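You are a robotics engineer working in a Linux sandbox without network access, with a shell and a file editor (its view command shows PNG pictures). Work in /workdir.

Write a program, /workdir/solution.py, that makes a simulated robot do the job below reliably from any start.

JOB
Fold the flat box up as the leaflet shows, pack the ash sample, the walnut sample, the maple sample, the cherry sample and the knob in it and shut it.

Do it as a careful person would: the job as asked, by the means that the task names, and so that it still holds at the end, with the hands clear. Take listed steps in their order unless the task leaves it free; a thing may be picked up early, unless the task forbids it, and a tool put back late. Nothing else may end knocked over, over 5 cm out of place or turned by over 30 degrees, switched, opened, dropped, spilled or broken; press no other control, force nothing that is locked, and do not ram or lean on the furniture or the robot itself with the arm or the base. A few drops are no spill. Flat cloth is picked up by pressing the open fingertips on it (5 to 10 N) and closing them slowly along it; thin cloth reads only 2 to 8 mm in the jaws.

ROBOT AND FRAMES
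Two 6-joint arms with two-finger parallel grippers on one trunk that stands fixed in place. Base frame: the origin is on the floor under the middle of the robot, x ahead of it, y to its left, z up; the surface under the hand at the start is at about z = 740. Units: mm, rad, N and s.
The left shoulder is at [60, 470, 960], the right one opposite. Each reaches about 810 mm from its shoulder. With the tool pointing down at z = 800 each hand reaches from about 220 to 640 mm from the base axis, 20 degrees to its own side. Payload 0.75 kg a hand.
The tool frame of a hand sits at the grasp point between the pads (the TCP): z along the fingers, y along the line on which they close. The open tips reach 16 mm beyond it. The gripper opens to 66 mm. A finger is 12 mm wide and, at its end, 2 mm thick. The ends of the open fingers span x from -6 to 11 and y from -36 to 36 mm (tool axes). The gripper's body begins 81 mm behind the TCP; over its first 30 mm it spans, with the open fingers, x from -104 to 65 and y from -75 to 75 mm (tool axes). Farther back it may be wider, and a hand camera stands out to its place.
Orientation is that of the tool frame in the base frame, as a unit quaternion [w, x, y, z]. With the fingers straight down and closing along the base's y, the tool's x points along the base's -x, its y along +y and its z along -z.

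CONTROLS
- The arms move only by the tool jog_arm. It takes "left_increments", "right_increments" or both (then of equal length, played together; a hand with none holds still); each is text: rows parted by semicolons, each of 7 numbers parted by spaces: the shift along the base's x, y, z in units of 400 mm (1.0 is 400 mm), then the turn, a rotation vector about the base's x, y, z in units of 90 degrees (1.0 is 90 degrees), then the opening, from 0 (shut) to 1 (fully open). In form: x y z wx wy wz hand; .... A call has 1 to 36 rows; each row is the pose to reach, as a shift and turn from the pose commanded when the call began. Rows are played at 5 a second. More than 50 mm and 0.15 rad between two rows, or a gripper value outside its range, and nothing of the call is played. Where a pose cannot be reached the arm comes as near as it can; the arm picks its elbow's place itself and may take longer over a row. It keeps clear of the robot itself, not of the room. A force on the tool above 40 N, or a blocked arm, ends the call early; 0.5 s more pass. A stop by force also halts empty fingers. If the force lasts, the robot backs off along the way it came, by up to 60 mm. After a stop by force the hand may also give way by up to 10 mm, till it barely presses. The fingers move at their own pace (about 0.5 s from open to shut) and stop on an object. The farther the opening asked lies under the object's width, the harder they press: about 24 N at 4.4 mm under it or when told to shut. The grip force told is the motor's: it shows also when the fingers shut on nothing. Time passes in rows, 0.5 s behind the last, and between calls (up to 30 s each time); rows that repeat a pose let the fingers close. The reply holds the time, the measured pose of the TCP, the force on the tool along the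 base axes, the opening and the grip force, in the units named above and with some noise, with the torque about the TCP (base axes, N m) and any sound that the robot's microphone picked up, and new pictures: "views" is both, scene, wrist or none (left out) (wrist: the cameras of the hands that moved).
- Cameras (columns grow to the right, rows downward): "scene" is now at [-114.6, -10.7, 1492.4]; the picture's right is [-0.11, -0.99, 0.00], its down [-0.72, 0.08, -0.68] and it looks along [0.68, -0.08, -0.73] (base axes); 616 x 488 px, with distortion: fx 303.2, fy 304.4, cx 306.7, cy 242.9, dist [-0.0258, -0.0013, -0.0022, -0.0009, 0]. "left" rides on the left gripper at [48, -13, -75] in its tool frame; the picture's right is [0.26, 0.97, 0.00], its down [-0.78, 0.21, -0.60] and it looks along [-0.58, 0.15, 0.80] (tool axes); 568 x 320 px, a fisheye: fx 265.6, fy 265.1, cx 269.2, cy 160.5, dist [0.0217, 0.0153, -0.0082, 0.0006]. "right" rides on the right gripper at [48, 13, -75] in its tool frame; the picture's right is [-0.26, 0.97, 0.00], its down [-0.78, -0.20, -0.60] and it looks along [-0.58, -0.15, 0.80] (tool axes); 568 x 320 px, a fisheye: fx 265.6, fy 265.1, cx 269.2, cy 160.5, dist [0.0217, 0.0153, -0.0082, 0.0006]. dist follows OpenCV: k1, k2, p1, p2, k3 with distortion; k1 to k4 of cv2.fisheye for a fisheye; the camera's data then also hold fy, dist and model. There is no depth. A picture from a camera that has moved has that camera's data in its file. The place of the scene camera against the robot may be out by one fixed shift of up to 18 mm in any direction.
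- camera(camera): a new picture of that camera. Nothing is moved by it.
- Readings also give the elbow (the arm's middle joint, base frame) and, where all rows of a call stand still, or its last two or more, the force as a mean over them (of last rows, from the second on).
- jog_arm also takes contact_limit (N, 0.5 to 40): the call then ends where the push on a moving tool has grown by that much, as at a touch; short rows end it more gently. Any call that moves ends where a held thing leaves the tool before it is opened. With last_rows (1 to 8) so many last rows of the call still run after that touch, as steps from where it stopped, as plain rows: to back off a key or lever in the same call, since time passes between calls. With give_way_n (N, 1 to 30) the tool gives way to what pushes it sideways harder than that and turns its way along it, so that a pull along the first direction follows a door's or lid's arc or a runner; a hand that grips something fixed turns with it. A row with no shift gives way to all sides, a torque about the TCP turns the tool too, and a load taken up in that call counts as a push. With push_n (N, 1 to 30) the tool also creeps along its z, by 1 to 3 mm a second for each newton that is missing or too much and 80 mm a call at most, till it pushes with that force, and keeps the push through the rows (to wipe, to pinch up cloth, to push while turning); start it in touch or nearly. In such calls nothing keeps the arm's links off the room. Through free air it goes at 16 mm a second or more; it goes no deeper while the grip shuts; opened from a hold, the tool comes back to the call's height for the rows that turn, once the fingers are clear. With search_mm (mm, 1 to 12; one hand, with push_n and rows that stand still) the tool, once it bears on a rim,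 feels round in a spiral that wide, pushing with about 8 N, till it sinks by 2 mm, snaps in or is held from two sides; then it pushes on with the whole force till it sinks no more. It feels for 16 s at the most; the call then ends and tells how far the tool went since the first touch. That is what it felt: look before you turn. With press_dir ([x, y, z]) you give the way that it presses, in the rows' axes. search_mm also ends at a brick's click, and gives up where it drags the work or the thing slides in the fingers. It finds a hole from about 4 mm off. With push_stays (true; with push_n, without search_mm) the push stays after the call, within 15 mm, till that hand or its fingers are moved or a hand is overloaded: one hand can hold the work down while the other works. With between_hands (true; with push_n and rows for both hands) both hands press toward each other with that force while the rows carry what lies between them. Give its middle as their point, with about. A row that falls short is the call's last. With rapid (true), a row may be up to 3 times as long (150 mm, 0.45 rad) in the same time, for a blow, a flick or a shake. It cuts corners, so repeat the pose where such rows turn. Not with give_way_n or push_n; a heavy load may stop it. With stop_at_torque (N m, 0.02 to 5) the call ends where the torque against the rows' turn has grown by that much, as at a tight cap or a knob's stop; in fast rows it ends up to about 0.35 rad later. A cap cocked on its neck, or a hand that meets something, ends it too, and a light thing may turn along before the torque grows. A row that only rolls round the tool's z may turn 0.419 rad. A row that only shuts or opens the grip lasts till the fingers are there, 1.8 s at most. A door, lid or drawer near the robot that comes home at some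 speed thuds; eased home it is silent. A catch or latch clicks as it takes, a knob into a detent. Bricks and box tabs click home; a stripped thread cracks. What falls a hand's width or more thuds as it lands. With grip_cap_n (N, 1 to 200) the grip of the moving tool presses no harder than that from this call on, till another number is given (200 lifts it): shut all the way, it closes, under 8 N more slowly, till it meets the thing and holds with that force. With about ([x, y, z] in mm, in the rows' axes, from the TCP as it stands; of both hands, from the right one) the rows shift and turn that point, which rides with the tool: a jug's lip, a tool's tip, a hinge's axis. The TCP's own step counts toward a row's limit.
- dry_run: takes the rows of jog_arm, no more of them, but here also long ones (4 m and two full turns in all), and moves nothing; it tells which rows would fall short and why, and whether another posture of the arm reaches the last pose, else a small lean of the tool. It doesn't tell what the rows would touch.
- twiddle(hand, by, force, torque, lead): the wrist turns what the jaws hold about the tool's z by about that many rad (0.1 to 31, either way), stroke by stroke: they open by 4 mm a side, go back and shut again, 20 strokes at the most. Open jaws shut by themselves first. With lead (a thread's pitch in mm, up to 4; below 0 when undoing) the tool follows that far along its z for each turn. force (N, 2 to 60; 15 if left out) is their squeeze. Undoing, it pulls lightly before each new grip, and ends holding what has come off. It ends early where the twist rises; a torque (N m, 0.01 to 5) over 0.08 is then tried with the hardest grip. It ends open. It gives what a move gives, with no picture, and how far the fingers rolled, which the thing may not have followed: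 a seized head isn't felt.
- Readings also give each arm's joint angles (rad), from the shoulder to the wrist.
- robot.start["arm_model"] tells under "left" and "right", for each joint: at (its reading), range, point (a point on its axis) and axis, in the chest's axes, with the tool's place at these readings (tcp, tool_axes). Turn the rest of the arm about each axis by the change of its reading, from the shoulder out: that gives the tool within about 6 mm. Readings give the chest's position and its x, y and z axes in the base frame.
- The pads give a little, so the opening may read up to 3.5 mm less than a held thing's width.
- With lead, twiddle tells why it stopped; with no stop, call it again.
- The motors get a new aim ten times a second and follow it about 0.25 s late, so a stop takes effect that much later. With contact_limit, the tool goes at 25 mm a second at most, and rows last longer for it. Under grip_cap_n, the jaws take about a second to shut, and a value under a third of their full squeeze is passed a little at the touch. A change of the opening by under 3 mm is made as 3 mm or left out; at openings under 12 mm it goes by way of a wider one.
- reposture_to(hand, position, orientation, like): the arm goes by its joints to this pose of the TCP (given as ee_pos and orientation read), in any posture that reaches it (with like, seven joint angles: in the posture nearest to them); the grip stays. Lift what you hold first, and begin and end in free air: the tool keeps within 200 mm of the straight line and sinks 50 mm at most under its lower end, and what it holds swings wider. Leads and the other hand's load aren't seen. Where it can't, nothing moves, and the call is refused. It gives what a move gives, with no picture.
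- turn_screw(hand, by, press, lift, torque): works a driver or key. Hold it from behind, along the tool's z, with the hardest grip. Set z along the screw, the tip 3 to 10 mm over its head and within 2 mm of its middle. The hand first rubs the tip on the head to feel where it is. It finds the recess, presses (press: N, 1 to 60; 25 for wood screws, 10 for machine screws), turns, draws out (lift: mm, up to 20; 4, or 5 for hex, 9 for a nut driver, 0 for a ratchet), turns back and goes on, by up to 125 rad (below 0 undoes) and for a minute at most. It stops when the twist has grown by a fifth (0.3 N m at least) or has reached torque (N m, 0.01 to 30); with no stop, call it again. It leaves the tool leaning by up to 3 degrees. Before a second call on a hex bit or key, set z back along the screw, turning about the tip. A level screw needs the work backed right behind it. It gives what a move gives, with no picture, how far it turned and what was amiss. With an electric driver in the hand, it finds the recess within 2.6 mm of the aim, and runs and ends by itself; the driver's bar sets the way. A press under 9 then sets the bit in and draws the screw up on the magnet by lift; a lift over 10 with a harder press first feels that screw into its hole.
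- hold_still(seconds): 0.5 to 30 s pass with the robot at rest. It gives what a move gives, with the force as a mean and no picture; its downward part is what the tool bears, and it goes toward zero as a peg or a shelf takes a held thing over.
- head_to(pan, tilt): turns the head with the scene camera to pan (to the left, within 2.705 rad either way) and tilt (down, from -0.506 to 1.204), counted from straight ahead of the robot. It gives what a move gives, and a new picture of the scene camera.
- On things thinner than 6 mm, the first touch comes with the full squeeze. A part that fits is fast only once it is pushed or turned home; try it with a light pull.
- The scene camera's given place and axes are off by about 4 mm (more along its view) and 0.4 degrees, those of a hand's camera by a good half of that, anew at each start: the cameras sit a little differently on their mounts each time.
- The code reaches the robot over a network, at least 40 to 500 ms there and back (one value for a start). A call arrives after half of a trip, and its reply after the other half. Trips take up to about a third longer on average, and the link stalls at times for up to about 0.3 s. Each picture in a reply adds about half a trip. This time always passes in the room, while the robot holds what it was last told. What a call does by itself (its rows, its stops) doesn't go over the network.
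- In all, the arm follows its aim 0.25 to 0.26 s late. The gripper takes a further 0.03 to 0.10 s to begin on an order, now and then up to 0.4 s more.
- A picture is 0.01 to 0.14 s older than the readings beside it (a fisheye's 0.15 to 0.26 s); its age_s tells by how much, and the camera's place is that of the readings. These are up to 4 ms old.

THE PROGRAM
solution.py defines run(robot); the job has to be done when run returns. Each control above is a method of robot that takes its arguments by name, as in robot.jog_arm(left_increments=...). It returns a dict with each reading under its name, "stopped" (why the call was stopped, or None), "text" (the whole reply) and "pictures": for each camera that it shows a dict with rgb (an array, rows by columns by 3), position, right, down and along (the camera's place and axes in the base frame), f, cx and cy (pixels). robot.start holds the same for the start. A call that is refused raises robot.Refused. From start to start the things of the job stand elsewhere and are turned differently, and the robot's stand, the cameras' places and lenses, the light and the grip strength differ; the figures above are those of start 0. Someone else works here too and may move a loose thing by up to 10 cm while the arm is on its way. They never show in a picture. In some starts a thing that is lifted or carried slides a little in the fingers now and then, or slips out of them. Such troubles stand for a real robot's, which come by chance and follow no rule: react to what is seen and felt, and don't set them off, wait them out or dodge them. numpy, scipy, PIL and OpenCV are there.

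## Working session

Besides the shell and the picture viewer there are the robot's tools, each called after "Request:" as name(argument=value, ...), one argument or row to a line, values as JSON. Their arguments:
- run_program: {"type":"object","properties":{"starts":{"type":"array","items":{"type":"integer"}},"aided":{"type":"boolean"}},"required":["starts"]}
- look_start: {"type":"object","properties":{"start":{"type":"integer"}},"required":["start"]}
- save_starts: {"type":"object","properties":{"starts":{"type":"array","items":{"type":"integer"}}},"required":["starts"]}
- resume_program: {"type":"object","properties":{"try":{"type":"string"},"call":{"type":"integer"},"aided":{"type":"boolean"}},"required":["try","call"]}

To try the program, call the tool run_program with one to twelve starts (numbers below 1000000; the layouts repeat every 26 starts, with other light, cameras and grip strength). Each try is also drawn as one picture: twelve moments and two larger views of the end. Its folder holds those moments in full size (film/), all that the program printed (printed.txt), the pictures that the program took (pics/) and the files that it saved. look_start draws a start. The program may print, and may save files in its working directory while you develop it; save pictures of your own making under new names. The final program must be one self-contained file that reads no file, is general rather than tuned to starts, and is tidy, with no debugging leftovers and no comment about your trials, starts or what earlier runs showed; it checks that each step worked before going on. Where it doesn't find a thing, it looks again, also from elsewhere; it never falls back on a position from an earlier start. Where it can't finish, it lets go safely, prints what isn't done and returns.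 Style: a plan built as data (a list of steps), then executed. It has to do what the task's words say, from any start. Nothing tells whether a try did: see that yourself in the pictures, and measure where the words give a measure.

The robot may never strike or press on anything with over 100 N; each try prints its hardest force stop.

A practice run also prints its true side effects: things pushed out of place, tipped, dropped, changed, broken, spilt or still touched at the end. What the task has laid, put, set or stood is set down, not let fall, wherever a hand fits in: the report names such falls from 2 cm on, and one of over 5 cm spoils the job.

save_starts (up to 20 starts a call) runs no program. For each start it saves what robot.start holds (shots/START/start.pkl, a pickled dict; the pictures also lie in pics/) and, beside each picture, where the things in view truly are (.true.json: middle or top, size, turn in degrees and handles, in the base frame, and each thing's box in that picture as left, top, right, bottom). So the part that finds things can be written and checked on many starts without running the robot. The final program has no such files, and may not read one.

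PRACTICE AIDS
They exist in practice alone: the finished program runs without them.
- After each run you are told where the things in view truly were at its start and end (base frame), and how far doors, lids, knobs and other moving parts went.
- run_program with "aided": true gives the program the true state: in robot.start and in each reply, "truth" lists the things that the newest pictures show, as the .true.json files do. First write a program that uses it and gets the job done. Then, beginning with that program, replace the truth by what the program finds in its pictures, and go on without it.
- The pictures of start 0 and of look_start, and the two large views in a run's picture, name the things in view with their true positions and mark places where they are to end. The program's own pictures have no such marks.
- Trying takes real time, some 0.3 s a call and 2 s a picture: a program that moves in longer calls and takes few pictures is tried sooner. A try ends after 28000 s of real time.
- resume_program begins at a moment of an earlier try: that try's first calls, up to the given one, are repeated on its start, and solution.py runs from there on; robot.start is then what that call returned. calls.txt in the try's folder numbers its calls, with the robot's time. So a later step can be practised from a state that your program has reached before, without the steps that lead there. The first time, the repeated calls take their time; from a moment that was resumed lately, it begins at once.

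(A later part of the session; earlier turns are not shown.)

```bash
cd /workdir && cat src/p3.py
```

```text
# ---------------------------------------------------------------- seeing

SCENE_DOUBT = np.repeat([10, 0.007], 3)     # shift and turn of the scene camera


class View:
    """A picture with the place of its camera, balanced by the table's colour in all pictures
    that this camera has taken."""

    def __init__(self, picture, hand, errors, whites):
        self.lens, self.hand = picture, hand
        self.errors = hand.errors if hand else errors
        self.told = (np.array(picture["position"], float),
                     np.column_stack([picture[axis] for axis in ("right", "down", "along")]))
        if hand:
            self.q = hand.measured
            tcp, axes = forward(hand.name, self.q)
            self.told = (self.told[0] - tcp) @ axes, axes.T @ self.told[1]
        self.slack = np.zeros(6)
        self.slack_doubt = np.repeat([0.8, 0.003] if hand else [1.2, 0.0005], 3)
        self.place()
        rgb = cv2.GaussianBlur(picture["rgb"].astype(np.float32), (0, 0), 0.7)
        whites.append(self.white(rgb))
        self.rgb = rgb / np.median(whites, axis=0).astype(np.float32)

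    def place(self):
        """Works out the camera's pose from the known errors, and this picture's own slack."""
        errors, (eye, axes) = self.errors, self.told
        eye, axes = eye + errors[-6:-3], spin(errors[-3:]) @ axes
        if self.hand:
            tcp, tool = true_pose(self.hand.name, self.q, errors)
            eye, axes = tcp + tool @ eye, tool @ axes
        self.eye, self.axes = eye - axes @ self.slack[:3], axes @ spin(-self.slack[3:])

    def on_table(self, rays):
        """Which rays end on the free part of the table."""
        x, y, _ = (self.eye + rays * ((TABLE - self.eye[2]) / np.minimum(rays[:, 2:], -1e-3))).T
        return (np.abs(x - 465) < 175) & (np.abs(y + 150) < 500)

    def white(self, rgb):
        pixels = np.mgrid[0:rgb.shape[1]:4, 0:rgb.shape[0]:4].reshape(2, -1).T
        pixels = pixels[self.on_table(self.rays(pixels))]
        colours = np.vstack([rgb[pixels[:, 1], pixels[:, 0]], [1, 1, 1]])
        level = np.percentile(colours[:, 2], 97)
        white = colours[colours[:, 2] >= 0.76 * level]
        unclipped = white[white.max(1) < 250]
        white = unclipped if len(unclipped) > 30 else white
        return np.median(white / white[:, 2:], axis=0) * level

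    def pixels(self, points):
        """Where points in the camera's own axes show."""
        (x, y, z), k = np.moveaxis(points, -1, 0), self.lens["dist"]
        if self.lens["model"] == "fisheye":
            radius = np.hypot(x, y) + 1e-9
            angle = np.minimum(np.arctan2(radius, z), 1.6)
            scale = angle * np.polyval([*k[3::-1], 1], angle ** 2) / radius
            a, b = x * scale, y * scale
        else:
            x, y = x / np.maximum(z, 1), y / np.maximum(z, 1)
            r2 = x * x + y * y
            scale = 1 + r2 * (k[0] + r2 * k[1])
            a = x * scale + 2 * k[2] * x * y + k[3] * (r2 + 2 * x * x)
            b = y * scale + 2 * k[3] * x * y + k[2] * (r2 + 2 * y * y)
        return np.stack([a * self.lens["f"] + self.lens["cx"],
                         b * self.lens["fy"] + self.lens["cy"]], axis=-1)

    def project(self, points):
        return self.pixels((points - self.eye) @ self.axes)

    def rays(self, pixels):
        lens = self.lens
        if len(pixels) == 0:
            return np.zeros((0, 3))
        matrix = np.array([[lens["f"], 0, lens["cx"]], [0, lens["fy"], lens["cy"]], [0, 0, 1]])
        undistort = cv2.fisheye.undistortPoints if lens["model"] == "fisheye" else cv2.undistortPoints
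        flat = undistort(np.array(pixels, float).reshape(-1, 1, 2), matrix, np.array(lens["dist"]))
        return np.c_[flat[:, 0], np.ones(len(flat))] @ self.axes.T

    def inside(self, pixels, margin=0):
        return ((pixels >= margin) & (pixels < np.array(self.rgb.shape[1::-1]) - 1 - margin)).all(-1)

    def evidence(self, body):
        """A map that is 1 where the body's material shows, -1 on the table, and 0 on the arms."""
        material, table = classify(self.rgb, body.warmth)
        if isinstance(body, Thing):     # its label belongs to it
            material = binary_fill_holes(material)
        return np.subtract(material, table & ~material, dtype=np.float32)

    def sample(self, image, points):
        pixels = self.project(points)
        inside = self.inside(pixels)
        index = np.rint(pixels * inside[..., None]).astype(int)
        return image[index[..., 1], index[..., 0]] * inside


def classify(rgb, warmth):
    """Which balanced colours are card or wood, and which are the table."""
    red, blue = rgb[..., 0], rgb[..., 2]
    warm = (red - blue) / (red + blue + 0.02)
    return (warm > warmth) & (red > 0.17), (np.abs(warm) < 0.7 * warmth) & (blue > 0.42)


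def edges(view, body, reach):
    """Looks for the body's silhouette up to reach pixels from where it should be.

    Returns the rim points that were found, their pixels, the silhouette's normals there, and
    the number of points at which the picture plainly disagrees."""
    points, along = body.rims()
    pixels = view.project(points)
    normals = unit((view.project(points + along) - pixels)[:, ::-1] * [1, -1])
    index = np.nonzero(view.inside(pixels, 4))[0]

    def covered(offset):
        return body.hit(view.eye, view.rays(pixels[index] + normals[index] * offset))

    ahead, behind = covered(0.2), covered(-0.2)
    normals[index[ahead]] *= -1
    index = index[ahead != behind]
    index = index[~covered(4) & covered(-3)]
    pixels, normals = pixels[index], normals[index]
    if len(index) == 0:
        return index, pixels, normals, 0
    offsets = np.arange(-reach - 3, reach + 3.1, 0.5)
    lines = (pixels[:, None] + normals[:, None] * offsets[:, None]).astype(np.float32)
    colours = cv2.remap(view.rgb, lines[..., 0], lines[..., 1], cv2.INTER_LINEAR)
    material, table = classify(colours, body.warmth)
    tint = colours[..., 0] - colours[..., 2]
    drop = tint[:, 4:-8] - tint[:, 8:-4]
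    before, here, after = drop[:, :-2], drop[:, 1:-1], drop[:, 2:]
    valid = (here >= before) & (here > after) & material[:, 2:-12] & table[:, 13:-1]
    best = np.argmax(here * valid / (1 + (offsets[7:-7] / reach) ** 2), axis=1)
    row = np.arange(len(index))
    found = valid[row, best] & (here[row, best] > 0.02)
    bulge = np.minimum(before - 2 * here + after, -1e-9)[row, best]
    shift = offsets[7:-7][best] + 0.25 * (before - after)[row, best] / bulge
    beyond = view.on_table(view.rays(lines[:, -1]))
    wrong = ~found & (table[:, :6].all(1) | material[:, -6:].all(1) & beyond)
    return index[found], (pixels + normals * shift[:, None])[found], normals[found], wrong.sum()


def adjust(views, body, unknowns, reaches):
    """Fits the body's silhouette to the pictures.

    An unknown is an array or dict, a key into it, and how far its value may be off. Returns how
    many points of each picture agree with the result, and how many disagree."""
    start = np.array([store[key] for store, key, _ in unknowns], float)
    doubt = np.concatenate([[u[2] for u in unknowns]] + [view.slack_doubt for view in views])
    count = len(unknowns)

    def in_cameras(found):
        points = body.rims()[0]
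        for view in views:
            view.place()
        return np.vstack([(points[f[0]] - view.eye) @ view.axes for view, f in zip(views, found)])

    for reach in reaches:
        found = [edges(view, body, reach if view.hand else min(reach, 2 + reach / 4)) for view in views]
        points = in_cameras(found)
        parts = np.split(np.arange(len(points)), np.cumsum([len(f[0]) for f in found])[:-1])
        miss, slopes = np.zeros(len(points)), np.zeros((len(points), 3))
        matrix = np.zeros((len(points), len(doubt)))
        for k, (view, part, (_, pixels, normals, _)) in enumerate(zip(views, parts, found)):
            across = [((view.pixels(points[part] + step) - pixels) * normals).sum(1)
                      for step in (0, X, Y, Z)]
            miss[part], slopes[part] = across[0], np.transpose(across[1:] - across[0])
            matrix[part, count + 6 * k:count + 6 * k + 6] = np.c_[
                slopes[part], np.cross(points[part], slopes[part])] * view.slack_doubt
        for k, (store, key, spread) in enumerate(unknowns):
            store[key] += spread / 100
            matrix[:, k] = ((in_cameras(found) - points) * slopes).sum(1) * 100
            store[key] -= spread / 100
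        now = np.concatenate([[store[key] for store, key, _ in unknowns] - start]
                             + [view.slack for view in views]) / doubt
        step = np.zeros(len(doubt))
        for scale in np.geomspace(reach / 2, max(0.5, reach / 8), 6):
            weighted = matrix.T / (1 + ((miss + matrix @ step) / scale) ** 2) / (scale + 0.5) ** 2
            step = -np.linalg.solve(weighted @ matrix + np.eye(len(step)), weighted @ miss + now)
        miss, step = miss + matrix @ step, step * doubt
        for (store, key, _), change in zip(unknowns, step):
            store[key] += change
        for view, change in zip(views, step[count:].reshape(-1, 6)):
            view.slack += change
            view.place()
    agree = np.array([(np.abs(miss[part]) < 1.2).sum() for part in parts])
    return agree, np.array([len(part) + f[3] for part, f in zip(parts, found)]) - agree


def pose_unknowns(body, shift=15, yaw=6):
    return [(body.pose, 0, shift), (body.pose, 1, shift), (body.pose, 2, yaw)]


def search(views, body, spans, step, yaws, hide=()):
    """Moves the body to the pose on a grid that fits the pictures best; returns its score.

    Small things must also have table around them, and what is in hide does not count."""
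    points = body.local(body.surface())
    points = points[::len(points) // 200 + 1]
    weights = np.full(len(points), 1 / len(points))
    if isinstance(body, Thing):
        points = np.vstack([points, body.ring])
        weights = np.r_[weights, np.full(len(body.ring), -1 / len(body.ring))] / 2
    grid = np.array(np.meshgrid(*[np.arange(lo, hi + 1, step) for lo, hi in spans], body.floor))
    grid = grid.reshape(3, -1).T
    scores = np.zeros((len(yaws), len(grid)))
    for view in views:
        image = view.evidence(body)
        for other in hide:
            pixels = np.argwhere(image > 0)
            image[tuple(pixels[other.hit(view.eye, view.rays(pixels[:, ::-1]))].T)] = -1
        for score, yaw in zip(scores, yaws):
            score += view.sample(image, grid[:, None] + points @ about(Z, yaw).T) @ weights
    k, n = np.unravel_index(scores.argmax(), scores.shape)
    body.pose[:] = *grid[n, :2], yaws[k]
    return scores[k, n] / len(views)


def around(body, shift):
    return [(value - shift, value + shift) for value in body.pose[:2]]


def align(view, box):
    """Turns and shifts an uncalibrated hand camera till the blank shows where it should.
    Returns whether it then does."""
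    points = box.surface()[::3]
    image = cv2.GaussianBlur(view.evidence(box), (0, 0), 2)
    rim = box.rims()[0][::4]
    ring = rim + unit(rim - box.at(0, -80, 1.5)) * 20
    ring = ring[~np.any([box.hit(point + Z * 50, -Z[None]) for point in ring], axis=1)]
    tcp = true_pose(view.hand.name, view.q, view.errors)[0]
    best = np.zeros(3)
    for size in (0.035, 0.012):
        twists = best + size * (np.indices((7, 7, 7)).reshape(3, -1).T - 3)
        turns = Rotation.from_rotvec(-twists).as_matrix().transpose(0, 2, 1)
        on, off = [view.sample(image, tcp + (p - tcp) @ turns).mean(1) for p in (points, ring)]
        best = twists[(on - off / 2 - norm(twists) / 5).argmax()]
    view.slack[3:] = -best @ view.axes
    view.slack[:3] = -np.cross(best, view.eye - tcp) @ view.axes
    view.place()
    usual, view.slack_doubt = view.slack_doubt, np.repeat([10, 0.05], 3)
    agree, disagree = adjust([view], box, [], (24, 12, 6, 3))
    view.slack_doubt = usual
    return agree[0] > 50 + 2 * disagree[0]


def likeness(views, box, shapes):
    """How well the box's silhouette explains the pictures in each of these shapes, which give
    angles for the same creases."""
    carried = list(shapes[0])
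    for name, (parent, *_) in PANELS.items():
        if parent in carried:
            carried.append(name)
    scores = np.zeros(len(shapes))
    for view in views:
        image = view.evidence(box)
        image[::2] *= view.hand is None
        stride = 3 if view.hand else 1
        pixels = np.argwhere(image[::stride, ::stride]) * stride
        rays = view.rays(pixels[:, ::-1])
        reach = box.at(0, -80) - view.eye
        near = norm(np.cross(unit(rays), reach)) < 320
        rays, values = rays[near], image[tuple(pixels[near].T)]
        free = ~box.hit(view.eye, rays, set(PANELS) - set(carried))
        for k, shape in enumerate(shapes):
            box.angles.update(shape)
            scores[k] += values[free] @ box.hit(view.eye, rays[free], carried)
    return scores


def find_angle(views, box, panel):
    """Of the angles that explain the pictures best, takes the one nearest to the expected angle."""
    expected, angles = box.angles[panel], np.arange(-40, 131, 5)
    scores = likeness(views, box, [{panel: angle} for angle in angles])
    good = angles[scores >= scores.max() - 0.2 * np.ptp(scores) - 8]
    box.angles[panel] = float(np.clip(expected, good.min(), good.max()))
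```

```bash
cd /workdir && cat src/p4.py
```

```text
# ---------------------------------------------------------------- moves that all steps use

THINGS = {f"{wood} sample": [(70, 48, 0, 18)] for wood in ("ash", "walnut", "maple", "cherry")}
THINGS["knob"] = [(24, 24, 0, 15), (33.5, 33.5, 15, 22)]
REST = {name: inverse(name, np.array([330, 330 * side, 916.0]), pointing(0))
        for name, side in SIDE.items()}
VANTAGES = [(450, 240), (450, 50), (450, -120)]     # places at which to take a closer look

Station = namedtuple("Station", "pose mover")
Hold = namedtuple("Hold", "hand point lean roll gap force")


def on_corner(point, axes):
    """Where a leaning fingertip's middle is when its lower corner is at the point."""
    return np.array(point, float) + Z * 6.5 * abs(axes[2, 0])


class Job:
    """The robot, and what it knows of the things on the table."""

    def __init__(self, robot):
        self.robot, self.box = robot, Box()
        self.things = {name: Thing(name, tiers) for name, tiers in THINGS.items()}
        self.rig = Rig(robot, self.box)
        self.left, self.right = self.rig.hands
        self.play = self.rig.play
        self.scene_errors = np.zeros(6)
        self.whites = {name: [] for name in ("scene", *SIDE)}
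        self.station = self.hold = None

    def view(self, hand=None):
        name = hand.name if hand else "scene"
        picture = self.robot.camera(camera=name)["pictures"][name]
        return View(picture, hand, self.scene_errors, self.whites[name])

    def look(self, *hands, bent=()):
        """Finds the box anew, from the scene camera and these hands' cameras. The angles of
        the creases that have just been bent may be far from what is expected."""
        box, views = self.box, [self.view(hand) for hand in (None, *hands)]
        for panel in bent:
            find_angle(views, box, panel)
        pose, shape = box.pose.copy(), dict(box.angles)
        angles = [(box.angles, name, 6 if name in bent else 3) for name in shape if shape[name]]
        for moved in (False, True):
            if moved:
                search(views[:1], box, around(box, 120), 8, box.pose[2] + np.arange(-40, 41, 5))
            agree, disagree = adjust(views, box, pose_unknowns(box) + angles, (16, 8, 4, 3))
            if agree.sum() > 40 + 2 * disagree.sum():
                return
            box.pose[:] = pose
            box.angles.update(shape)
        raise Setback("the box is not to be seen")

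    def peer(self, x, y):
        """Takes the nearer hand's camera high over a place on the table; returns that hand."""
        hand, place = self.left if y > 0 else self.right, np.array([x, y, TABLE])
        axes = pointing(heading(place - shoulder(hand.name)), -5)
        hand.sweep(inverse(hand.name, place + axes @ [80, 0, -230], axes), FULL_GAP)
        self.play(2)
        return hand

    def find_box(self):
        """Looks with the hands out of the way, and failing that from closer by."""
        self.withdraw()
        try:
            self.look()
        except Setback:
            self.look(self.peer(*min(VANTAGES, key=lambda place: norm(place - self.box.pose[:2]))))
            self.withdraw()

    def in_place(self, margin=1.0):
        """Whether the box is near enough to its station."""
        off = self.box.pose - self.station.pose
        return norm(off[:2]) < 7 * margin and abs(off[2]) < 2.5 * margin

    def hover(self, hand, point, axes, gap, finger=0, height=70):
        """Brings a hand over a point of the box, and makes sure that the box is still there."""
        before = self.box.at(*point)
        hand.swing(point + Z * height, axes, gap, finger)
        self.play(settle=True)
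        self.look(hand)
        if norm(self.box.at(*point) - before) > 20:
            raise Setback("the box has moved")

    def descend(self, hand, point, axes=None, finger=0, **options):
        """Down to 4 mm over a point in stages, so that the arm's sag is taken out."""
        for height, step in ((12, 20), (4, 4)):
            hand.line(point + Z * height, axes, finger=finger, step=step)
            self.play(settle=True, **options)

    def push(self, hand, point, force, **how):
        """Queues a move with a force, against which the other hand braces the box."""
        holder = getattr(self, self.hold.hand)
        hand.line(point, force=force, **how)
        holder.line(force=-force * [1, 1, 0] - Z * self.hold.force,
                    rows=len(hand.rows) - len(holder.rows))

    def press(self, hand, point, axes, gap, force):
        point = on_corner(point, axes)
        self.descend(hand, point, axes)
        hand.line(point, gap=gap, step=2)
        hand.line(force=-Z * force, rows=3)
        self.play()
        if abs(hand.now()[2] - point[2]) > 8:
            raise Setback(f"the {hand.name} hand does not bear on the {hand.body.name}")

    def ease(self, hand):
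        """Takes the force off the fingertips where they are."""
        hand.line(np.r_[hand.now()[:2], hand.aim()[0][2]], force=NO_FORCE, rows=2)

    def slide(self, hands, pose, force):
        """Drags the body on which the hands press to a pose."""
        grips = [(hand, np.r_[hand.now()[:2], hand.aim()[0][2]], hand.aim()[1]) for hand in hands]
        hands[0].body.pose[:] = pose
        rows = max(norm(point - hand.aim()[0]) for hand, point, _ in grips) / 10
        for hand, point, axes in grips:
            hand.line(force=(0.4 * unit(point - hand.aim()[0]) - Z) * force, rows=2)
            hand.line(point, axes, step=12, rows=max(rows, 2))
        self.play()
        for _ in range(4):
            if any(norm((hand.now() - point)[:2]) > 2.5 for hand, point, _ in grips):
                for hand in hands:
                    hand.line(force=np.r_[hand.push()[:2], -force], rows=2)
                self.play()
        for hand in hands:
            self.ease(hand)
            hand.by(Z * 70, step=15)
        self.play()

    def withdraw(self, *hands):
        """The hands rise and go to their sides of the table; one that holds the box goes last."""
        holder = self.hold and self.hold.hand
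        for hand in sorted(hands or self.rig.hands, key=lambda hand: hand.name == holder):
            hand.body = self.box
            if hand.name == holder:
                self.ease(hand)
                self.hold = None
            if norm(hand.q - REST[hand.name]) > 0.01:
                hand.by(Z * max(0, 95 - hand.aim()[0][2]), force=NO_FORCE, step=15)
                hand.sweep(REST[hand.name], FULL_GAP)
                self.play(settle=True, grip_cap_n=200)

    def recover(self):
        """Lets go, backs both hands out of whatever they were doing, and starts them afresh."""
        holder = self.hold and self.hold.hand
        self.station = self.hold = None
        for hand in self.rig.hands:
            hand.rows, hand.body = [], self.box
        for hand in sorted(self.rig.hands, key=lambda hand: hand.name == holder):
            hand.q, hand.gap, hand.force = hand.measured, hand.width, NO_FORCE
            hand.line(gap=min(hand.width + 14, FULL_GAP), rows=4)
            try:
                hand.by(-hand.aim()[1][:, 2] * 50, step=8)
                hand.by(Z * 50, step=12)
            except Setback:
                pass
            self.play(grip_cap_n=200)
        self.withdraw()
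        self.rig.home()
        self.withdraw()

    def prepare(self, station, hold):
        """Sees that the box is at its station, held as the next step needs it."""
        if station is None or (station, hold) == (self.station, self.hold) and self.in_place(2):
            return
        margin = 2 if station == self.station else 1
        self.station = station
        self.find_box()
        for attempt in range(5):
            if self.in_place(margin + attempt / 4):
                break
            station.mover(self, station.pose)
            self.find_box()
        else:
            raise Setback("the box does not stay where it is put")
        if hold:
            hand = getattr(self, hold.hand)
            axes = leaning(X, Y * SIDE[hold.hand], hold.lean, 0, hold.roll)
            self.hover(hand, np.array(hold.point), axes, hold.gap)
            self.hold = hold
            self.press(hand, hold.point, axes, hold.gap, hold.force)

    def expect(self, panel, least, most=130):
        angle = self.box.angles[panel]
        if not least <= angle <= most:
            raise Setback(f"the {panel} stands at {angle:.0f} degrees")


def touching(hand, *points):
    """The most upright orientation in which a hand reaches the farthest of some points, or None."""
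    root = hand.body.local(shoulder(hand.name))
    point = max(points, key=lambda point: norm(point - root))
    choices = [pointing(heading(point - root), tilt) for tilt in range(0, 53, 2)]
    return next((axes for axes in choices if hand.reaches(point, axes)), None)


def drag(job, pose):
    """Slides the blank under the fingertips. It takes both hands to turn it truly, but the
    right one may have to bring it within reach of the left first."""
    grips = [(job.right, np.array([0, -60, 3.0]), leaning(X, Y, 0, 0, -1), FULL_GAP)]
    if norm(job.box.pose[:2] - pose[:2]) < 100:
        grips = [(hand, point, touching(hand, point), 10) for hand, point in
                 ((job.right, np.array([0, -170, 3.0])), (job.left, np.array([0, 115, 3.0])))]
    for hand, point, axes, gap in grips:
        if axes is None:
            raise Setback("the blank is out of reach")
        job.hover(hand, point, axes, gap)
        job.press(hand, point, axes, gap, 10)
    job.slide([grip[0] for grip in grips], pose, 10)


def tow(job, pose, hand, point, axes):
    """Slides the box by a standing wall."""
    job.hover(hand, point, axes, 40)
    hand.line(point, axes, step=12)
    hand.line(gap=0, rows=3)
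    job.play(2)
    job.box.pose[:] = pose
    hand.line(point, axes, step=10)
    job.play(settle=True)
    hand.line(rows=2)
    hand.line(gap=33, rows=3)
    hand.by(Z * 65, step=15)
    job.play()


def tow_by_side(job, pose):
    tow(job, pose, job.right, np.array([-92.5, -10, 30]), leaning(X, -Y, 15, 0, -1))


def tow_by_front(job, pose):
    tow(job, pose, job.left, np.array([0, 88, 25.0]), leaning(Y, X, 0))


# ---------------------------------------------------------------- calibrating

def viewpoints(hand, random):
    """Varied joint angles, each safe to go to from the last, at which the hand sees the blank."""
    for _ in range(20000):
        target = np.array([random.uniform(-90, 90), random.uniform(-260, 140), 0])
        azimuth = heading(target - hand.body.local(shoulder(hand.name))) + random.uniform(-70, 70)
        axes = pointing(azimuth, random.uniform(-15, 50), random.uniform(-170, 170))
        sight = axes @ unit(np.array([-0.35, 0, 0.9]))
        point = target - sight * random.uniform(150, 320) - axes @ [45, 0, -91]
        if sight[2] > -0.6 or not hand.reaches(point, axes):
            continue
        q = hand.solve(point, axes)
        if abs(q[3]) < 1.6 and np.abs(q - hand.q).max() < 2.2:
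            x, y, z = np.vstack([hand.outline(a, FULL_GAP)[0] for a in np.linspace(q, hand.q, 8)[:-1]]).T
            if x.min() > 200 and x.max() < 620 and z.min() > TABLE + 55:
                yield q


def find_blank(job):
    view, box = job.view(), job.box
    search([view], box, [(250, 630), (-450, 80)], 14, np.arange(-72, 73, 6))
    agree, disagree = adjust([view], box, pose_unknowns(box, 30, 10), (16, 8, 4, 3))
    if agree[0] < 100 + 2 * disagree[0]:
        raise Setback("the blank is not to be seen")
    return view


def calibrate(job):
    """Finds the errors of both arms and all cameras from many looks at the blank's outline."""
    box, random = job.box, np.random.default_rng(job.rig.calls)
    job.rig.home()
    job.rig.take(job.robot.head_to(pan=random.uniform(-0.1, 0.1), tilt=0.9))
    views = [find_blank(job)]
    for hand, other in (job.rig.hands[::-1], job.rig.hands):
        other.sweep(inverse(other.name, np.array([330, 520 * SIDE[other.name], 1050]), pointing(0)), FULL_GAP)
        job.play()
        good = []
        for _, q in zip(range(14), viewpoints(hand, random)):
            hand.sweep(q, FULL_GAP)
            job.play(3)
            view = job.view(hand)
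            good += [view] * int(align(view, box))
            if len(good) == 8:
                break
        else:
            raise Setback(f"the {hand.name} hand's camera does not find the blank")
        views += good
        hand.sweep(inverse(hand.name, np.array([330, 330 * SIDE[hand.name], 1050]), pointing(0)), FULL_GAP)
        job.play()
    job.withdraw()
    before = box.pose.copy()
    find_blank(job)
    if norm(box.pose - before) > 3:
        raise Setback("the blank has moved")
    unknowns = [(job.scene_errors, *doubt) for doubt in enumerate(SCENE_DOUBT)]
    unknowns += [(hand.errors, *doubt) for hand in job.rig.hands for doubt in enumerate(ARM_DOUBT)]
    agree, disagree = adjust(views, box, pose_unknowns(box, 30, 5) + unknowns, (6, 8, 4, 3))
    if agree.sum() < 4 * disagree.sum():
        raise Setback("the cameras do not agree")


# ---------------------------------------------------------------- the samples and the knob

FREE_TABLE = [(270, 640), (-330, 335)]                          # where they may lie: x and y
SLOTS = [(x, 305, -90) for x in (325, 397, 469, 541, 613)]      # where they wait
PLACES = [(-42, -45), (42, -45), (-42, 35), (42, 35), (0, -5)]  # where they go in the box
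HEADROOM = 45                                                   # under the shut lid


def still_there(job, view, thing):
    known = thing.pose.copy()
    score = search([view], thing, around(thing, 6), 3, known[2:], [job.box])
    thing.pose[:] = known
    return score > 0.4


def find_things(job):
    """Finds all things that are not packed: first where they were, else anywhere."""
    job.find_box()
    things = [thing for thing in job.things.values() if not thing.packed]
    view = scene = job.view()
    found = [thing for thing in things if thing.seen and still_there(job, scene, thing)]
    for vantage in (None, *VANTAGES):
        if vantage:
            view = job.view(job.peer(*vantage))
            job.withdraw()
        for thing in things:
            yaws = [0] if thing.round else np.arange(-90, 90, 15)
            if thing not in found and search([view], thing, FREE_TABLE, 6, yaws, [job.box] + found) > 0.58:
                found.append(thing)
        if len(found) == len(things):
            break
    for thing in set(things) - set(found):
        if not thing.lost_over_box:
            raise Setback(f"the {thing.name} is not to be seen")
        print(f"The {thing.name} is nowhere on the table, so it has slipped into the box.")
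        thing.packed = True
    if not any(thing.seen for thing in things):
        tell_woods_apart(scene, [thing for thing in things if not thing.round])
    for thing in found:
        thing.seen, thing.lost_over_box = True, False


def tell_woods_apart(view, samples):
    """Walnut is the darkest; of the others cherry has the deepest colour and maple the palest."""
    woods = []
    for sample in samples:
        pixels = np.rint(view.project(sample.surface())).astype(int)
        colours = view.rgb[pixels[:, 1], pixels[:, 0]]
        red, _, blue = np.median(colours[np.argsort(colours[:, 2])[:len(colours) // 2]], axis=0)
        woods.append((red, blue / red, sample.pose.copy()))
    walnut, *others = sorted(woods, key=lambda wood: wood[0])
    cherry, ash, maple = sorted(others, key=lambda wood: wood[1])
    for sample, wood in zip(samples, (ash, walnut, maple, cherry)):
        sample.pose[:] = wood[2]


def grip_point(thing):
    return Z * (12 if thing.round else 7)


def choose_grip(job, thing, most_tilt):
    """Turns the thing's axes so that the left hand can point along them, and returns the most
    upright orientation that it reaches with its fingers clear of everything else."""
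    hand, point, yaw = job.left, grip_point(thing), thing.pose[2]
    hand.body = thing
    radial = heading(thing.at(0, 0) - shoulder("left"))
    others = np.vstack([body.rims()[0] for body in (job.box, *job.things.values())
                        if body is not thing])
    yaws = radial + np.array([0, -30, 30, -60, 60, -90]) if thing.round else [
        radial + wrap(yaw - radial, 180)]
    for tilt in range(0, most_tilt + 1, 5):
        for thing.pose[2] in yaws:
            axes = pointing(0, tilt)
            if hand.reaches(point, axes):
                gripper = hand.outline(hand.solve(point, axes), thing.width + 18)[0]
                if cKDTree(gripper).query(others)[0].min() > 3:
                    return axes
    thing.pose[2] = yaw
    return None


def sight(job, hand, point, axes, gap):
    """Brings a hand over its thing and measures the thing's pose from there."""
    thing = hand.body
    hand.swing(point + Z * 70 + axes[:, 0] * 25, axes, gap)
    job.play(2, settle=True)
    views, yaw = [job.view(hand)], thing.pose[2]
    yaws = yaw + (np.zeros(1) if thing.round else np.arange(-90, 90, 6))
    if search(views, thing, around(thing, 24), 3, yaws, [job.box]) < 0.45:
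        raise Setback(f"the {thing.name} has moved")
    adjust(views, thing, pose_unknowns(thing, 4, 0.01 if thing.round else 5), (10, 6, 4))
    if abs(thing.pose[2] - yaw) > 25:
        raise Setback(f"the {thing.name} lies otherwise than it seemed")


def take(job, thing, axes):
    """Grips a thing with the left hand; returns where on it the fingertips have come to be."""
    hand, point = job.left, grip_point(thing)
    sight(job, hand, point, axes, thing.width + 18)
    for height in (thing.height + 14, thing.height):
        hand.line(point + Z * height, axes, step=12)
        job.play(settle=True)
    hand.line(point + Z * 3, step=6)
    job.play()
    if hand.now()[2] > point[2] + 9:
        raise Setback(f"the fingers do not get past the {thing.name}")
    hand.line(point, step=3)
    hand.line(gap=thing.width - 8, rows=3)
    hand.line(gap=12)
    job.play(2)
    check_grip(hand, thing)
    return hand.now() * [1, 0, 1]


def holds(hand, thing):
    return 14.5 < hand.width < thing.width + 4


def check_grip(hand, thing):
    if not holds(hand, thing):
        raise Setback(f"the {thing.name} is not in the fingers")


def put(job, thing, grip, axes, pose, floor, lift):
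    """Carries the thing in the left hand to a pose, lowers it till it bears, and lets go."""
    hand = job.left
    hand.by(Z * (grip[2] + lift - hand.aim()[0][2]), step=12)
    lift += thing.floor - floor
    thing.pose[:], thing.floor = pose, floor
    hand.line(grip + Z * lift, axes, step=20)
    job.play(settle=True, loaded=True)
    for height in [h for h in (42, 24, 17, 10, 4, -2) if h < lift]:
        check_grip(hand, thing)
        before = hand.now()[2] - grip[2]
        hand.line(grip + Z * height, step=9 if height > 20 else 4)
        job.play(settle=height > 20, loaded=True)
        reached = hand.now()[2] - grip[2]
        if reached > height + 9 or height < 17 and reached > before - 2.5:
            break
    if reached + thing.height > HEADROOM:
        thing.blocked += floor > TABLE
        raise Setback(f"something is in the way of the {thing.name}")
    hand.line(np.r_[hand.aim()[0][:2], hand.now()[2]], gap=hand.width - 6)
    hand.line(gap=hand.width + 6, rows=3)
    job.play()
    hand.by(Z * (lift + 10), step=15)
    job.play()


def move(job, thing, axes, pose, floor, lift):
    """Moves a thing to a pose; after a setback it goes back to where it lay."""
    hand, grip = job.left, take(job, thing, axes)
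    origin = thing.pose.copy()
    try:
        put(job, thing, grip, axes, pose, floor, lift)
    except Setback:
        if holds(hand, thing):
            hand.rows, hand.q = [], hand.measured
            put(job, thing, grip, axes, origin, TABLE, lift)
        raise
    finally:
        over_box = np.abs(job.box.local(thing.at(*hand.now()))[:2]).max() < 130
        thing.lost_over_box, thing.floor = floor > TABLE and over_box, TABLE


def pull(job, hand, thing, pose):
    """Slides a thing that cannot be gripped where it lies."""
    hand.body, point = thing, Z * thing.height
    for measured in (False, True):
        axes = touching(hand, point, point + thing.local(np.r_[pose[:2], TABLE]))
        if axes is None:
            raise Setback(f"the {thing.name} is out of reach")
        if not measured:
            sight(job, hand, point, axes, FULL_GAP)
    hand.line(point + Z * 30, axes, thing.width / 2, step=15)
    job.press(hand, point, axes, thing.width / 2, 10)
    job.slide([hand], pose, 10)


def free_slots(job, thing):
    others = [other for other in job.things.values() if other is not thing]
    return [slot for slot in SLOTS
            if all(np.any(np.abs(other.pose - slot)[:2] > (58, 80)) for other in others)]


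def set_aside(job):
    """Puts the samples and the knob in a row at the left end of the table."""
    for _ in range(2 * len(SLOTS) + 1):
        find_things(job)
        things = list(job.things.values())
        waiting = sorted((thing for thing in things if thing.pose[1] < SLOTS[0][1] - 20),
                         key=lambda thing: norm(thing.at(0, 0) - shoulder("left")))
        if not waiting:
            return
        for thing in waiting:
            free, axes = free_slots(job, thing), choose_grip(job, thing, 30)
            if free and axes is not None:
                move(job, thing, axes, free[0], TABLE, 36)
                break
        else:
            _, y, yaw = waiting[0].pose
            if y < 5:
                pull(job, job.right, waiting[0], (480, 20, yaw))
            else:
                pull(job, job.left, waiting[0], (520, 190, yaw - wrap(yaw + 30, 180) / 2))
    raise Setback("the table is not clear")


def pack(job, name, place):
    thing, box = job.things[name], job.box
    find_things(job)
    if thing.packed:
        return
    if not job.in_place(2):
        raise Setback("the box has moved")
    axes = choose_grip(job, thing, 15)
    if axes is None:
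        x, y, _ = min(free_slots(job, thing) or SLOTS, key=lambda slot: abs(slot[0] - thing.pose[0]))
        pull(job, job.left, thing, (x, y, thing.pose[2] - wrap(thing.pose[2] + 90, 180) / 2))
        raise Setback(f"the {name} could not be gripped where it lay")
    x, y, _ = box.at(*PLACES[(place + thing.blocked) % len(PLACES)])
    move(job, thing, axes, (x, y, box.pose[2] - (0 if thing.round else 90)), TABLE + 3, 68)
    thing.packed = True
```

```bash
cd /workdir && sed -n 1,330p src/p5.py
```

```text
# ---------------------------------------------------------------- folding

SPRING_BACK, ELASTIC = 0.61, 14.5     # a crease keeps this share of its bend beyond this angle
UPRIGHT = leaning(Y, X, 0, -3)        # the left hand at the front wall


def rest_after(bend):
    return max(0, SPRING_BACK * (bend - ELASTIC))


class Crease:
    """The inner face of one finger bends a panel about a crease that lies on the table, while
    the other hand holds the box against the push. tool gives the orientation for each angle."""

    def __init__(self, job, hand, place, outward, length, tool):
        self.job, self.hand = job, hand
        self.hinge, self.outward, self.length = np.array([*place, 1.5]), outward, length
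        self.tool, self.finger = tool, np.sign(tool(0)[:, 1] @ outward)
        self.rest, self.torque, self.squeeze = 0, 140, 7

    def at(self, angle, radius):
        """A point of the panel's outer face."""
        return self.hinge + radius * raised(self.outward, angle) - 1.5 * raised(self.outward, angle + 90)

    def tip(self):
        """How far outside the crease and how far over it the fingertip is."""
        tip = self.hand.now(self.finger) - on_corner(self.hinge, self.hand.aim()[1])
        return np.array([tip @ self.outward, tip[2]])

    def push(self, point, force, angle=0, **how):
        axes = self.tool(angle)
        self.job.push(self.hand, on_corner(point, axes), force, axes=axes, finger=self.finger, **how)

    def slipped(self):
        """Whether the finger has run on ahead, with no card to stop it."""
        return (self.hand.aim()[0] - self.hand.now()) @ self.outward > 14

    def force(self, angle):
        """What bends the crease, and presses the edge against the finger so that it holds."""
        bending = self.torque / self.length * np.clip((angle - self.rest) / ELASTIC, 0, 1)
        inward = bending * cos(angle) / max(sin(angle), 0.02) + np.interp(angle, [30, 70], [7, 0])
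        return (bending * raised(self.outward, angle + 90)
                - np.clip(inward, 0, self.squeeze) * raised(self.outward, angle))

    def engage(self, rest, creases=1):
        """Brings the finger down outside the panel, which rests at an angle."""
        self.rest = rest if rest >= 20 else 0
        start = self.overlapping(rest) + self.outward * 14 if self.rest else self.at(0, self.length + 6)
        axes = self.tool(self.rest)
        self.job.hover(self.hand, on_corner(start, axes), axes, FULL_GAP, self.finger, 45)
        self.job.descend(self.hand, on_corner(start, axes), axes, self.finger)
        if not self.rest:
            self.lift(creases)

    def lift(self, creases):
        """Raises the panel's edge off the table by friction, till so many creases in a row keep
        enough of the bend for the finger to get under it."""
        for self.squeeze in (7.5, 9, 8, 10):
            first, most = self.rest, 0
            under = Z * self.length * sin(first)
            self.push(self.at(0, self.length + 6), -4 * Z, step=2)
            self.push(self.at(0, self.length), -self.outward * (self.squeeze + 3) - 3 * Z, step=2)
            self.job.play(2)
            out, up = self.tip()
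            if out > self.length + 10:
                raise Setback("the finger does not get to the edge of the card")
            if out < self.length - 10:      # it was off the table already
                self.rest = 15
                return
            if not first:
                self.hinge += self.outward * np.clip(out + 0.7 - self.length, -2, 2) + Z * (up + 1.5) / 2
            for stage in np.reshape([1, 2, 3, 4.5, 6, 8, 10, 12, 14, *range(17, 69, 3)], (-1, 3)):
                for angle in first + stage:
                    self.push(self.at(angle, self.length - 0.7) - under, self.force(angle), step=3)
                self.job.play()
                if self.slipped():
                    break
                most = heading(self.tip() + [0, 1.5 + under[2]])
                self.rest = max(self.rest, rest_after(most - (creases - 1) * 20))
                if self.rest > 11:
                    break
            self.push(self.at(most, self.length + 15) + Z * 5, NO_FORCE, step=4)
            for angle in np.linspace(most, 0, 5)[1:]:
                self.push(self.at(angle, self.length + 15) + Z * 3, NO_FORCE, step=6)
            self.job.play()
            if self.rest > 11:
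                return
        if self.rest < 6:
            raise Setback("the edge of the card slips off the finger")

    def overlapping(self, angle):
        """Where the fingertip is when the panel, at this angle, bears on the finger's face."""
        least = np.interp(angle, [45, 65], [0, self.length / 4])
        overlap = np.clip(self.length * sin(self.rest) - 1, least, 14)
        if angle <= 90:
            return self.at(angle, self.length) - Z * overlap
        return self.at(angle, self.length - overlap)

    def angle(self):
        tip = self.tip()
        if tip[0] > 1.5:
            return np.degrees(np.arccos(min(1, (tip[0] - 1.5) / self.length)))
        return (heading(tip) + np.degrees(np.arcsin(1.5 / norm(tip)))) % 360

    def follow(self, angle, force, step):
        self.push(self.overlapping(angle), force, angle, step=step,
                  gap=np.interp(angle, [60, 100], [FULL_GAP, 30]))

    def bend(self, most):
        """In stages, learning the crease's torque from how far the finger falls behind."""
        stages = [a for a in (25, 35, 45, 55, 65, 78, 90, 105, 120, 135, 150) if self.rest + 1 < a < most - 5]
        start = self.rest
        for end in [self.rest + 1, *stages, most]:
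            for angle in np.linspace(start, end, int((end - start) / 5) + 2)[1:]:
                self.follow(angle, self.force(angle), 4)
            self.job.play()
            start = end
            if end > 45:
                self.torque += np.clip(np.radians(end - self.angle()) * self.length ** 2 / 4, -50, 50)

    def bear_down(self, most):
        for _ in range(6):
            short = most - self.angle()
            if short < 1.5:
                break
            force = self.hand.force + raised(self.outward, most + 90) * np.clip(short, 2, 5)
            self.push(self.overlapping(most), force, most, rows=3)
            self.job.play(2)
        return self.angle()

    def let_back(self, most):
        end = rest_after(most) - 22
        for angle in np.linspace(most, end, 10)[1:]:
            self.follow(angle, self.hand.force * 0.6 * (angle > end), 6)
        self.hand.by(Z * 60, step=15)
        self.job.play()


def fold_panel(job, panel, place, most, least, roll, lean=(0, 0), toe=(-3, -3)):
    """The right hand raises a side, a wing or the flap, and bends it far enough to stand."""
    box, (_, hinge, outward, outline) = job.box, PANELS[panel]
    length = ((np.array(outline) - hinge) @ outward).max()
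    outward, along = np.array([*outward, 0.0]), np.abs([*outward[::-1], 0.0])

    def tool(angle):
        return leaning(outward, -along, np.interp(angle, [50, 90], lean), np.interp(angle, [90, 130], toe), roll)

    crease = Crease(job, job.right, hinge + place * along[:2], outward, length, tool)
    job.look(bent=[panel])
    crease.engage(box.angles[panel])
    crease.bend(most)
    box.angles[panel] = rest_after(crease.bear_down(most))
    crease.let_back(most)
    ears = [name for name in PANELS if PANELS[name][0] == panel]
    box.angles.update(dict.fromkeys(ears, -32.0))
    job.look(job.left, job.right, bent=[panel, *ears])
    job.expect(panel, least)


def fold_ear(job, hand, panel, roll, most=170):
    """The fingers close over the corner between an ear and its side till both lie together."""
    hand, box = getattr(job, hand), job.box
    side, hinge, along, _ = PANELS[panel]
    outward, along = np.array([*PANELS[side][2], 0.0]), np.array([*along, 0.0])

    def astride(angle, back=0):
        """One finger near the ear's end, the other as far along the side as the gap allows."""
        up, out = raised(outward, box.angles[side]), raised(outward, box.angles[side] - 90)
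        span = min(50, np.sqrt(63 ** 2 - (48 * sin(angle)) ** 2) - 48 * cos(angle))
        on_ear = along * (48 * cos(angle) + 1.5 * sin(angle)) + out * (1.5 * cos(angle) - 48 * sin(angle))
        on_side = out * 1.5 - along * span
        chord = unit(on_ear - on_side)
        inward = along * (chord @ out) - out * (chord @ along)
        fingers = -up * cos(12) - along * sin(12)
        reach = max(5, (9.4 if roll > 0 else 14.8) - 20 * (fingers @ inward))
        corner = outward * 91.5 + [*hinge, 1.5] + up * 28
        return (corner + (on_ear + on_side) / 2 - inward * (reach + back),
                frame(fingers, roll * np.cross(fingers, inward)), min(FULL_GAP, norm(on_ear - on_side)))

    job.hover(hand, *astride(-45, 10))
    hand.line(*astride(-45, 10), step=12)
    job.play(settle=True)
    for angle in (-35, *range(-20, 141, 10), most - 10, most, most):
        hand.line(*astride(angle), step=6)
        if angle in (40, 80, 140):
            job.play()
            if norm(hand.now() - hand.aim()[0]) > 13:
                raise Setback(f"the {panel} has caught on something")
    job.play()
    for angle in range(150, 79, -10):
        hand.line(*astride(angle, 2), step=8)
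    if "front" in panel:                # the side is left upright for the inner wall to pass
        hand.by(-outward * 16, step=4)
        hand.line(rows=2)
        hand.by(outward * 14, step=5)
    hand.by(Z * 60, step=12)
    job.play()
    box.angles[panel] = rest_after(most)
    job.look(hand, bent=[panel])
    job.expect(panel, 65)


def on_inner_wall(front, rolled, radius, off):
    """A point off the inner wall's outer face, for the front wall's angle and how far the inner
    wall is rolled over against it."""
    return (np.array([0, 91.5, 1.5]) + 51 * raised(Y, front) + 7.5 * raised(Y, front + min(rolled * 0.78, 97))
            + radius * raised(Y, front + rolled) - off * raised(Y, front + rolled + 90))


def behind_inner_wall(front, rolled, radius):
    """Where the tip of an upright finger is that pushes the inner wall, radius from its crease."""
    if front + rolled >= 90:
        return on_inner_wall(front, rolled, radius, 1.5)
    return on_inner_wall(front, rolled, 48.5, 1.5) - Z * (48.5 - radius)


def look_at_front(job, *hands):
    """The front wall's angle, and how far the inner wall is rolled over against it."""
    angles = job.box.angles
    job.look(*hands, bent=["front wall", "wall top"])
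    return angles["front wall"], angles["wall top"] + angles["inner wall"]


def raise_front_wall(job):
    """Lifts the inner wall's edge and pushes on till the front wall has been upright."""
    front, rolled = look_at_front(job)
    if front > 35:
        return
    crease = Crease(job, job.left, (0, 144.5), Y, 54, lambda angle: UPRIGHT)
    crease.engage(min(front + rolled, 45), creases=2)
    crease.bend(55)
    for front in range(5, 91, 5):
        crease.push(behind_inner_wall(front, np.interp(front, [0, 50], [55, 38]), 35),
                    -Y * np.interp(front, [0, 45], [4, 2]), step=5,
                    gap=np.interp(front, [45, 80], [FULL_GAP, 30]))
        if front % 30 == 0:
            job.play()
    for front in (80, 65, 50, 35):
        crease.push(behind_inner_wall(front, 20, 35), NO_FORCE, step=8)
    job.left.by(Z * 70, step=15)
    job.play()
    job.box.angles.update({"front wall": 47.0, "wall top": 14.0, "inner wall": 10.0})
    look_at_front(job, job.left)
    job.expect("front wall", 35)


def crease_wall_top(job):
    """Two creases lie close together at the top, and the outer one has to give first. Only a
    push close to them favours it."""
    hand, finger = job.left, np.sign(UPRIGHT[1, 1])
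    front, rest = look_at_front(job)
    start = behind_inner_wall(front, rest, 10) + Y * 16
    job.hover(hand, start, UPRIGHT, FULL_GAP, finger)
    job.descend(hand, start - Z * 4, UPRIGHT, finger)
    for angle in np.linspace(front, 88, 10):
        job.push(hand, behind_inner_wall(angle, np.interp(angle, [front, 70], [rest, rest + 15]), 10),
                 -Y * np.interp(angle, [front, 70], [1, 3.5]), finger=finger, step=5)
    job.play()
    for rolled in np.linspace(rest + 20, 125, 10):
        inward, down = [np.interp(rolled, [45, 90], span) for span in ((7, 0), (10, 13))]
        job.push(hand, behind_inner_wall(90, rolled, 10), -Y * inward - Z * down, gap=50,
                 finger=finger, rows=2)
    job.play(2)
    pressed = heading((hand.now(finger) - on_inner_wall(90, 80, 0, 0))[1:]) % 360 - 90
    job.box.angles.update({"front wall": 48.0, "wall top": 0.36 * pressed, "inner wall": 0.18 * pressed})
    for front, rolled in [(90, a) for a in (110, 90, 70, 55)] + [(a, 50) for a in (75, 60, 45, 35)]:
        job.push(hand, behind_inner_wall(front, rolled, 13), hand.force * 0.5 * (front > 60),
                 finger=finger, step=5)
    hand.by(Z * 70, step=15)
    job.play()
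    job.expect("wall top", 33)


def roll_past_ears(job, finger, front, rest):
    """The finger has to bear down on the inner wall, since only friction pulls the front wall
    upright. Pulled too hard, that swings an ear in, on whose edge the inner wall then lands."""
    hand, first = job.left, max(110, rest + 25)

    def roll(stages):
        for rolled, radius, spare in stages:
            tip = on_inner_wall(90, rolled, radius, 1.5)
            hand.line(tip, gap=92 - tip[1] + max(spare, 0), force=-6 * Z, finger=finger, step=4)

    stages = np.linspace((first, 28, 25), (158, 41, -20), 13)
    for upright, tug in ((89, 1.5), (87, 0.5), (85, 0)):
        path = np.linspace((front, rest + 10, 1), (upright, first, 5), 10)
        for angle, rolled, down in path:
            hand.line(on_inner_wall(angle, rolled, 28, 2.5), force=-tug * Y - down * Z, finger=finger, step=5)
        job.play()
        if hand.now()[1] < hand.aim()[0][1] - 18:
            raise Setback("the finger has slid off the inner wall")
        roll(stages[1:6])
        job.play()
        if hand.now()[2] < max(39, hand.aim()[0][2] + 6):
            roll(stages[6:])
            job.play(2)
            return
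        for angle, rolled, _ in path[::-1]:
            hand.line(on_inner_wall(angle, rolled, 28, 5), gap=FULL_GAP, force=NO_FORCE, finger=finger)
    raise Setback("an ear is in the way of the inner wall")


def roll_inner_wall(job):
    """The back of one finger rolls the inner wall over the ears; then both pinch it home."""
    hand, finger, angles = job.left, -np.sign(UPRIGHT[1, 1]), job.box.angles
    front, rest = look_at_front(job)
    if front > 80 and rest > 160:
        return
    start = on_inner_wall(front, rest, 28, 18)
    job.hover(hand, start, UPRIGHT, FULL_GAP, finger, 50)
    hand.line(start, UPRIGHT, finger=finger, step=15)
    job.play(settle=True)
    roll_past_ears(job, finger, front, rest)
    sprung = {"front wall": 52.0, "wall top": 52.0, "inner wall": 40.0}
    angles.update(sprung)
    for gap, push in ((18, 3), (0, 8), (0, 12), (0, 15), (22, 6), (0, 15), (0, 15), (0, 15)):
        if hand.width > 12:             # the tabs scrape over the base, so the arm helps
            job.push(hand, np.array([0, 93 - max(gap, 14) / 2, 12]), Y * push, gap=gap, rows=3)
            job.play(2 if gap else 6)
    pinched = hand.width
    job.push(hand, hand.aim()[0], NO_FORCE, rows=3)
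    hand.line(np.array([0, 72, 14.0]), gap=60, rows=4)
    job.play(2)
    hand.by(Z * 70, step=15)
    job.play()
    if 6 < pinched < 14:
        angles.update({"front wall": 90.0, "wall top": 72.0, "inner wall": 108.0})
        job.look(hand, bent=["front wall"])
```

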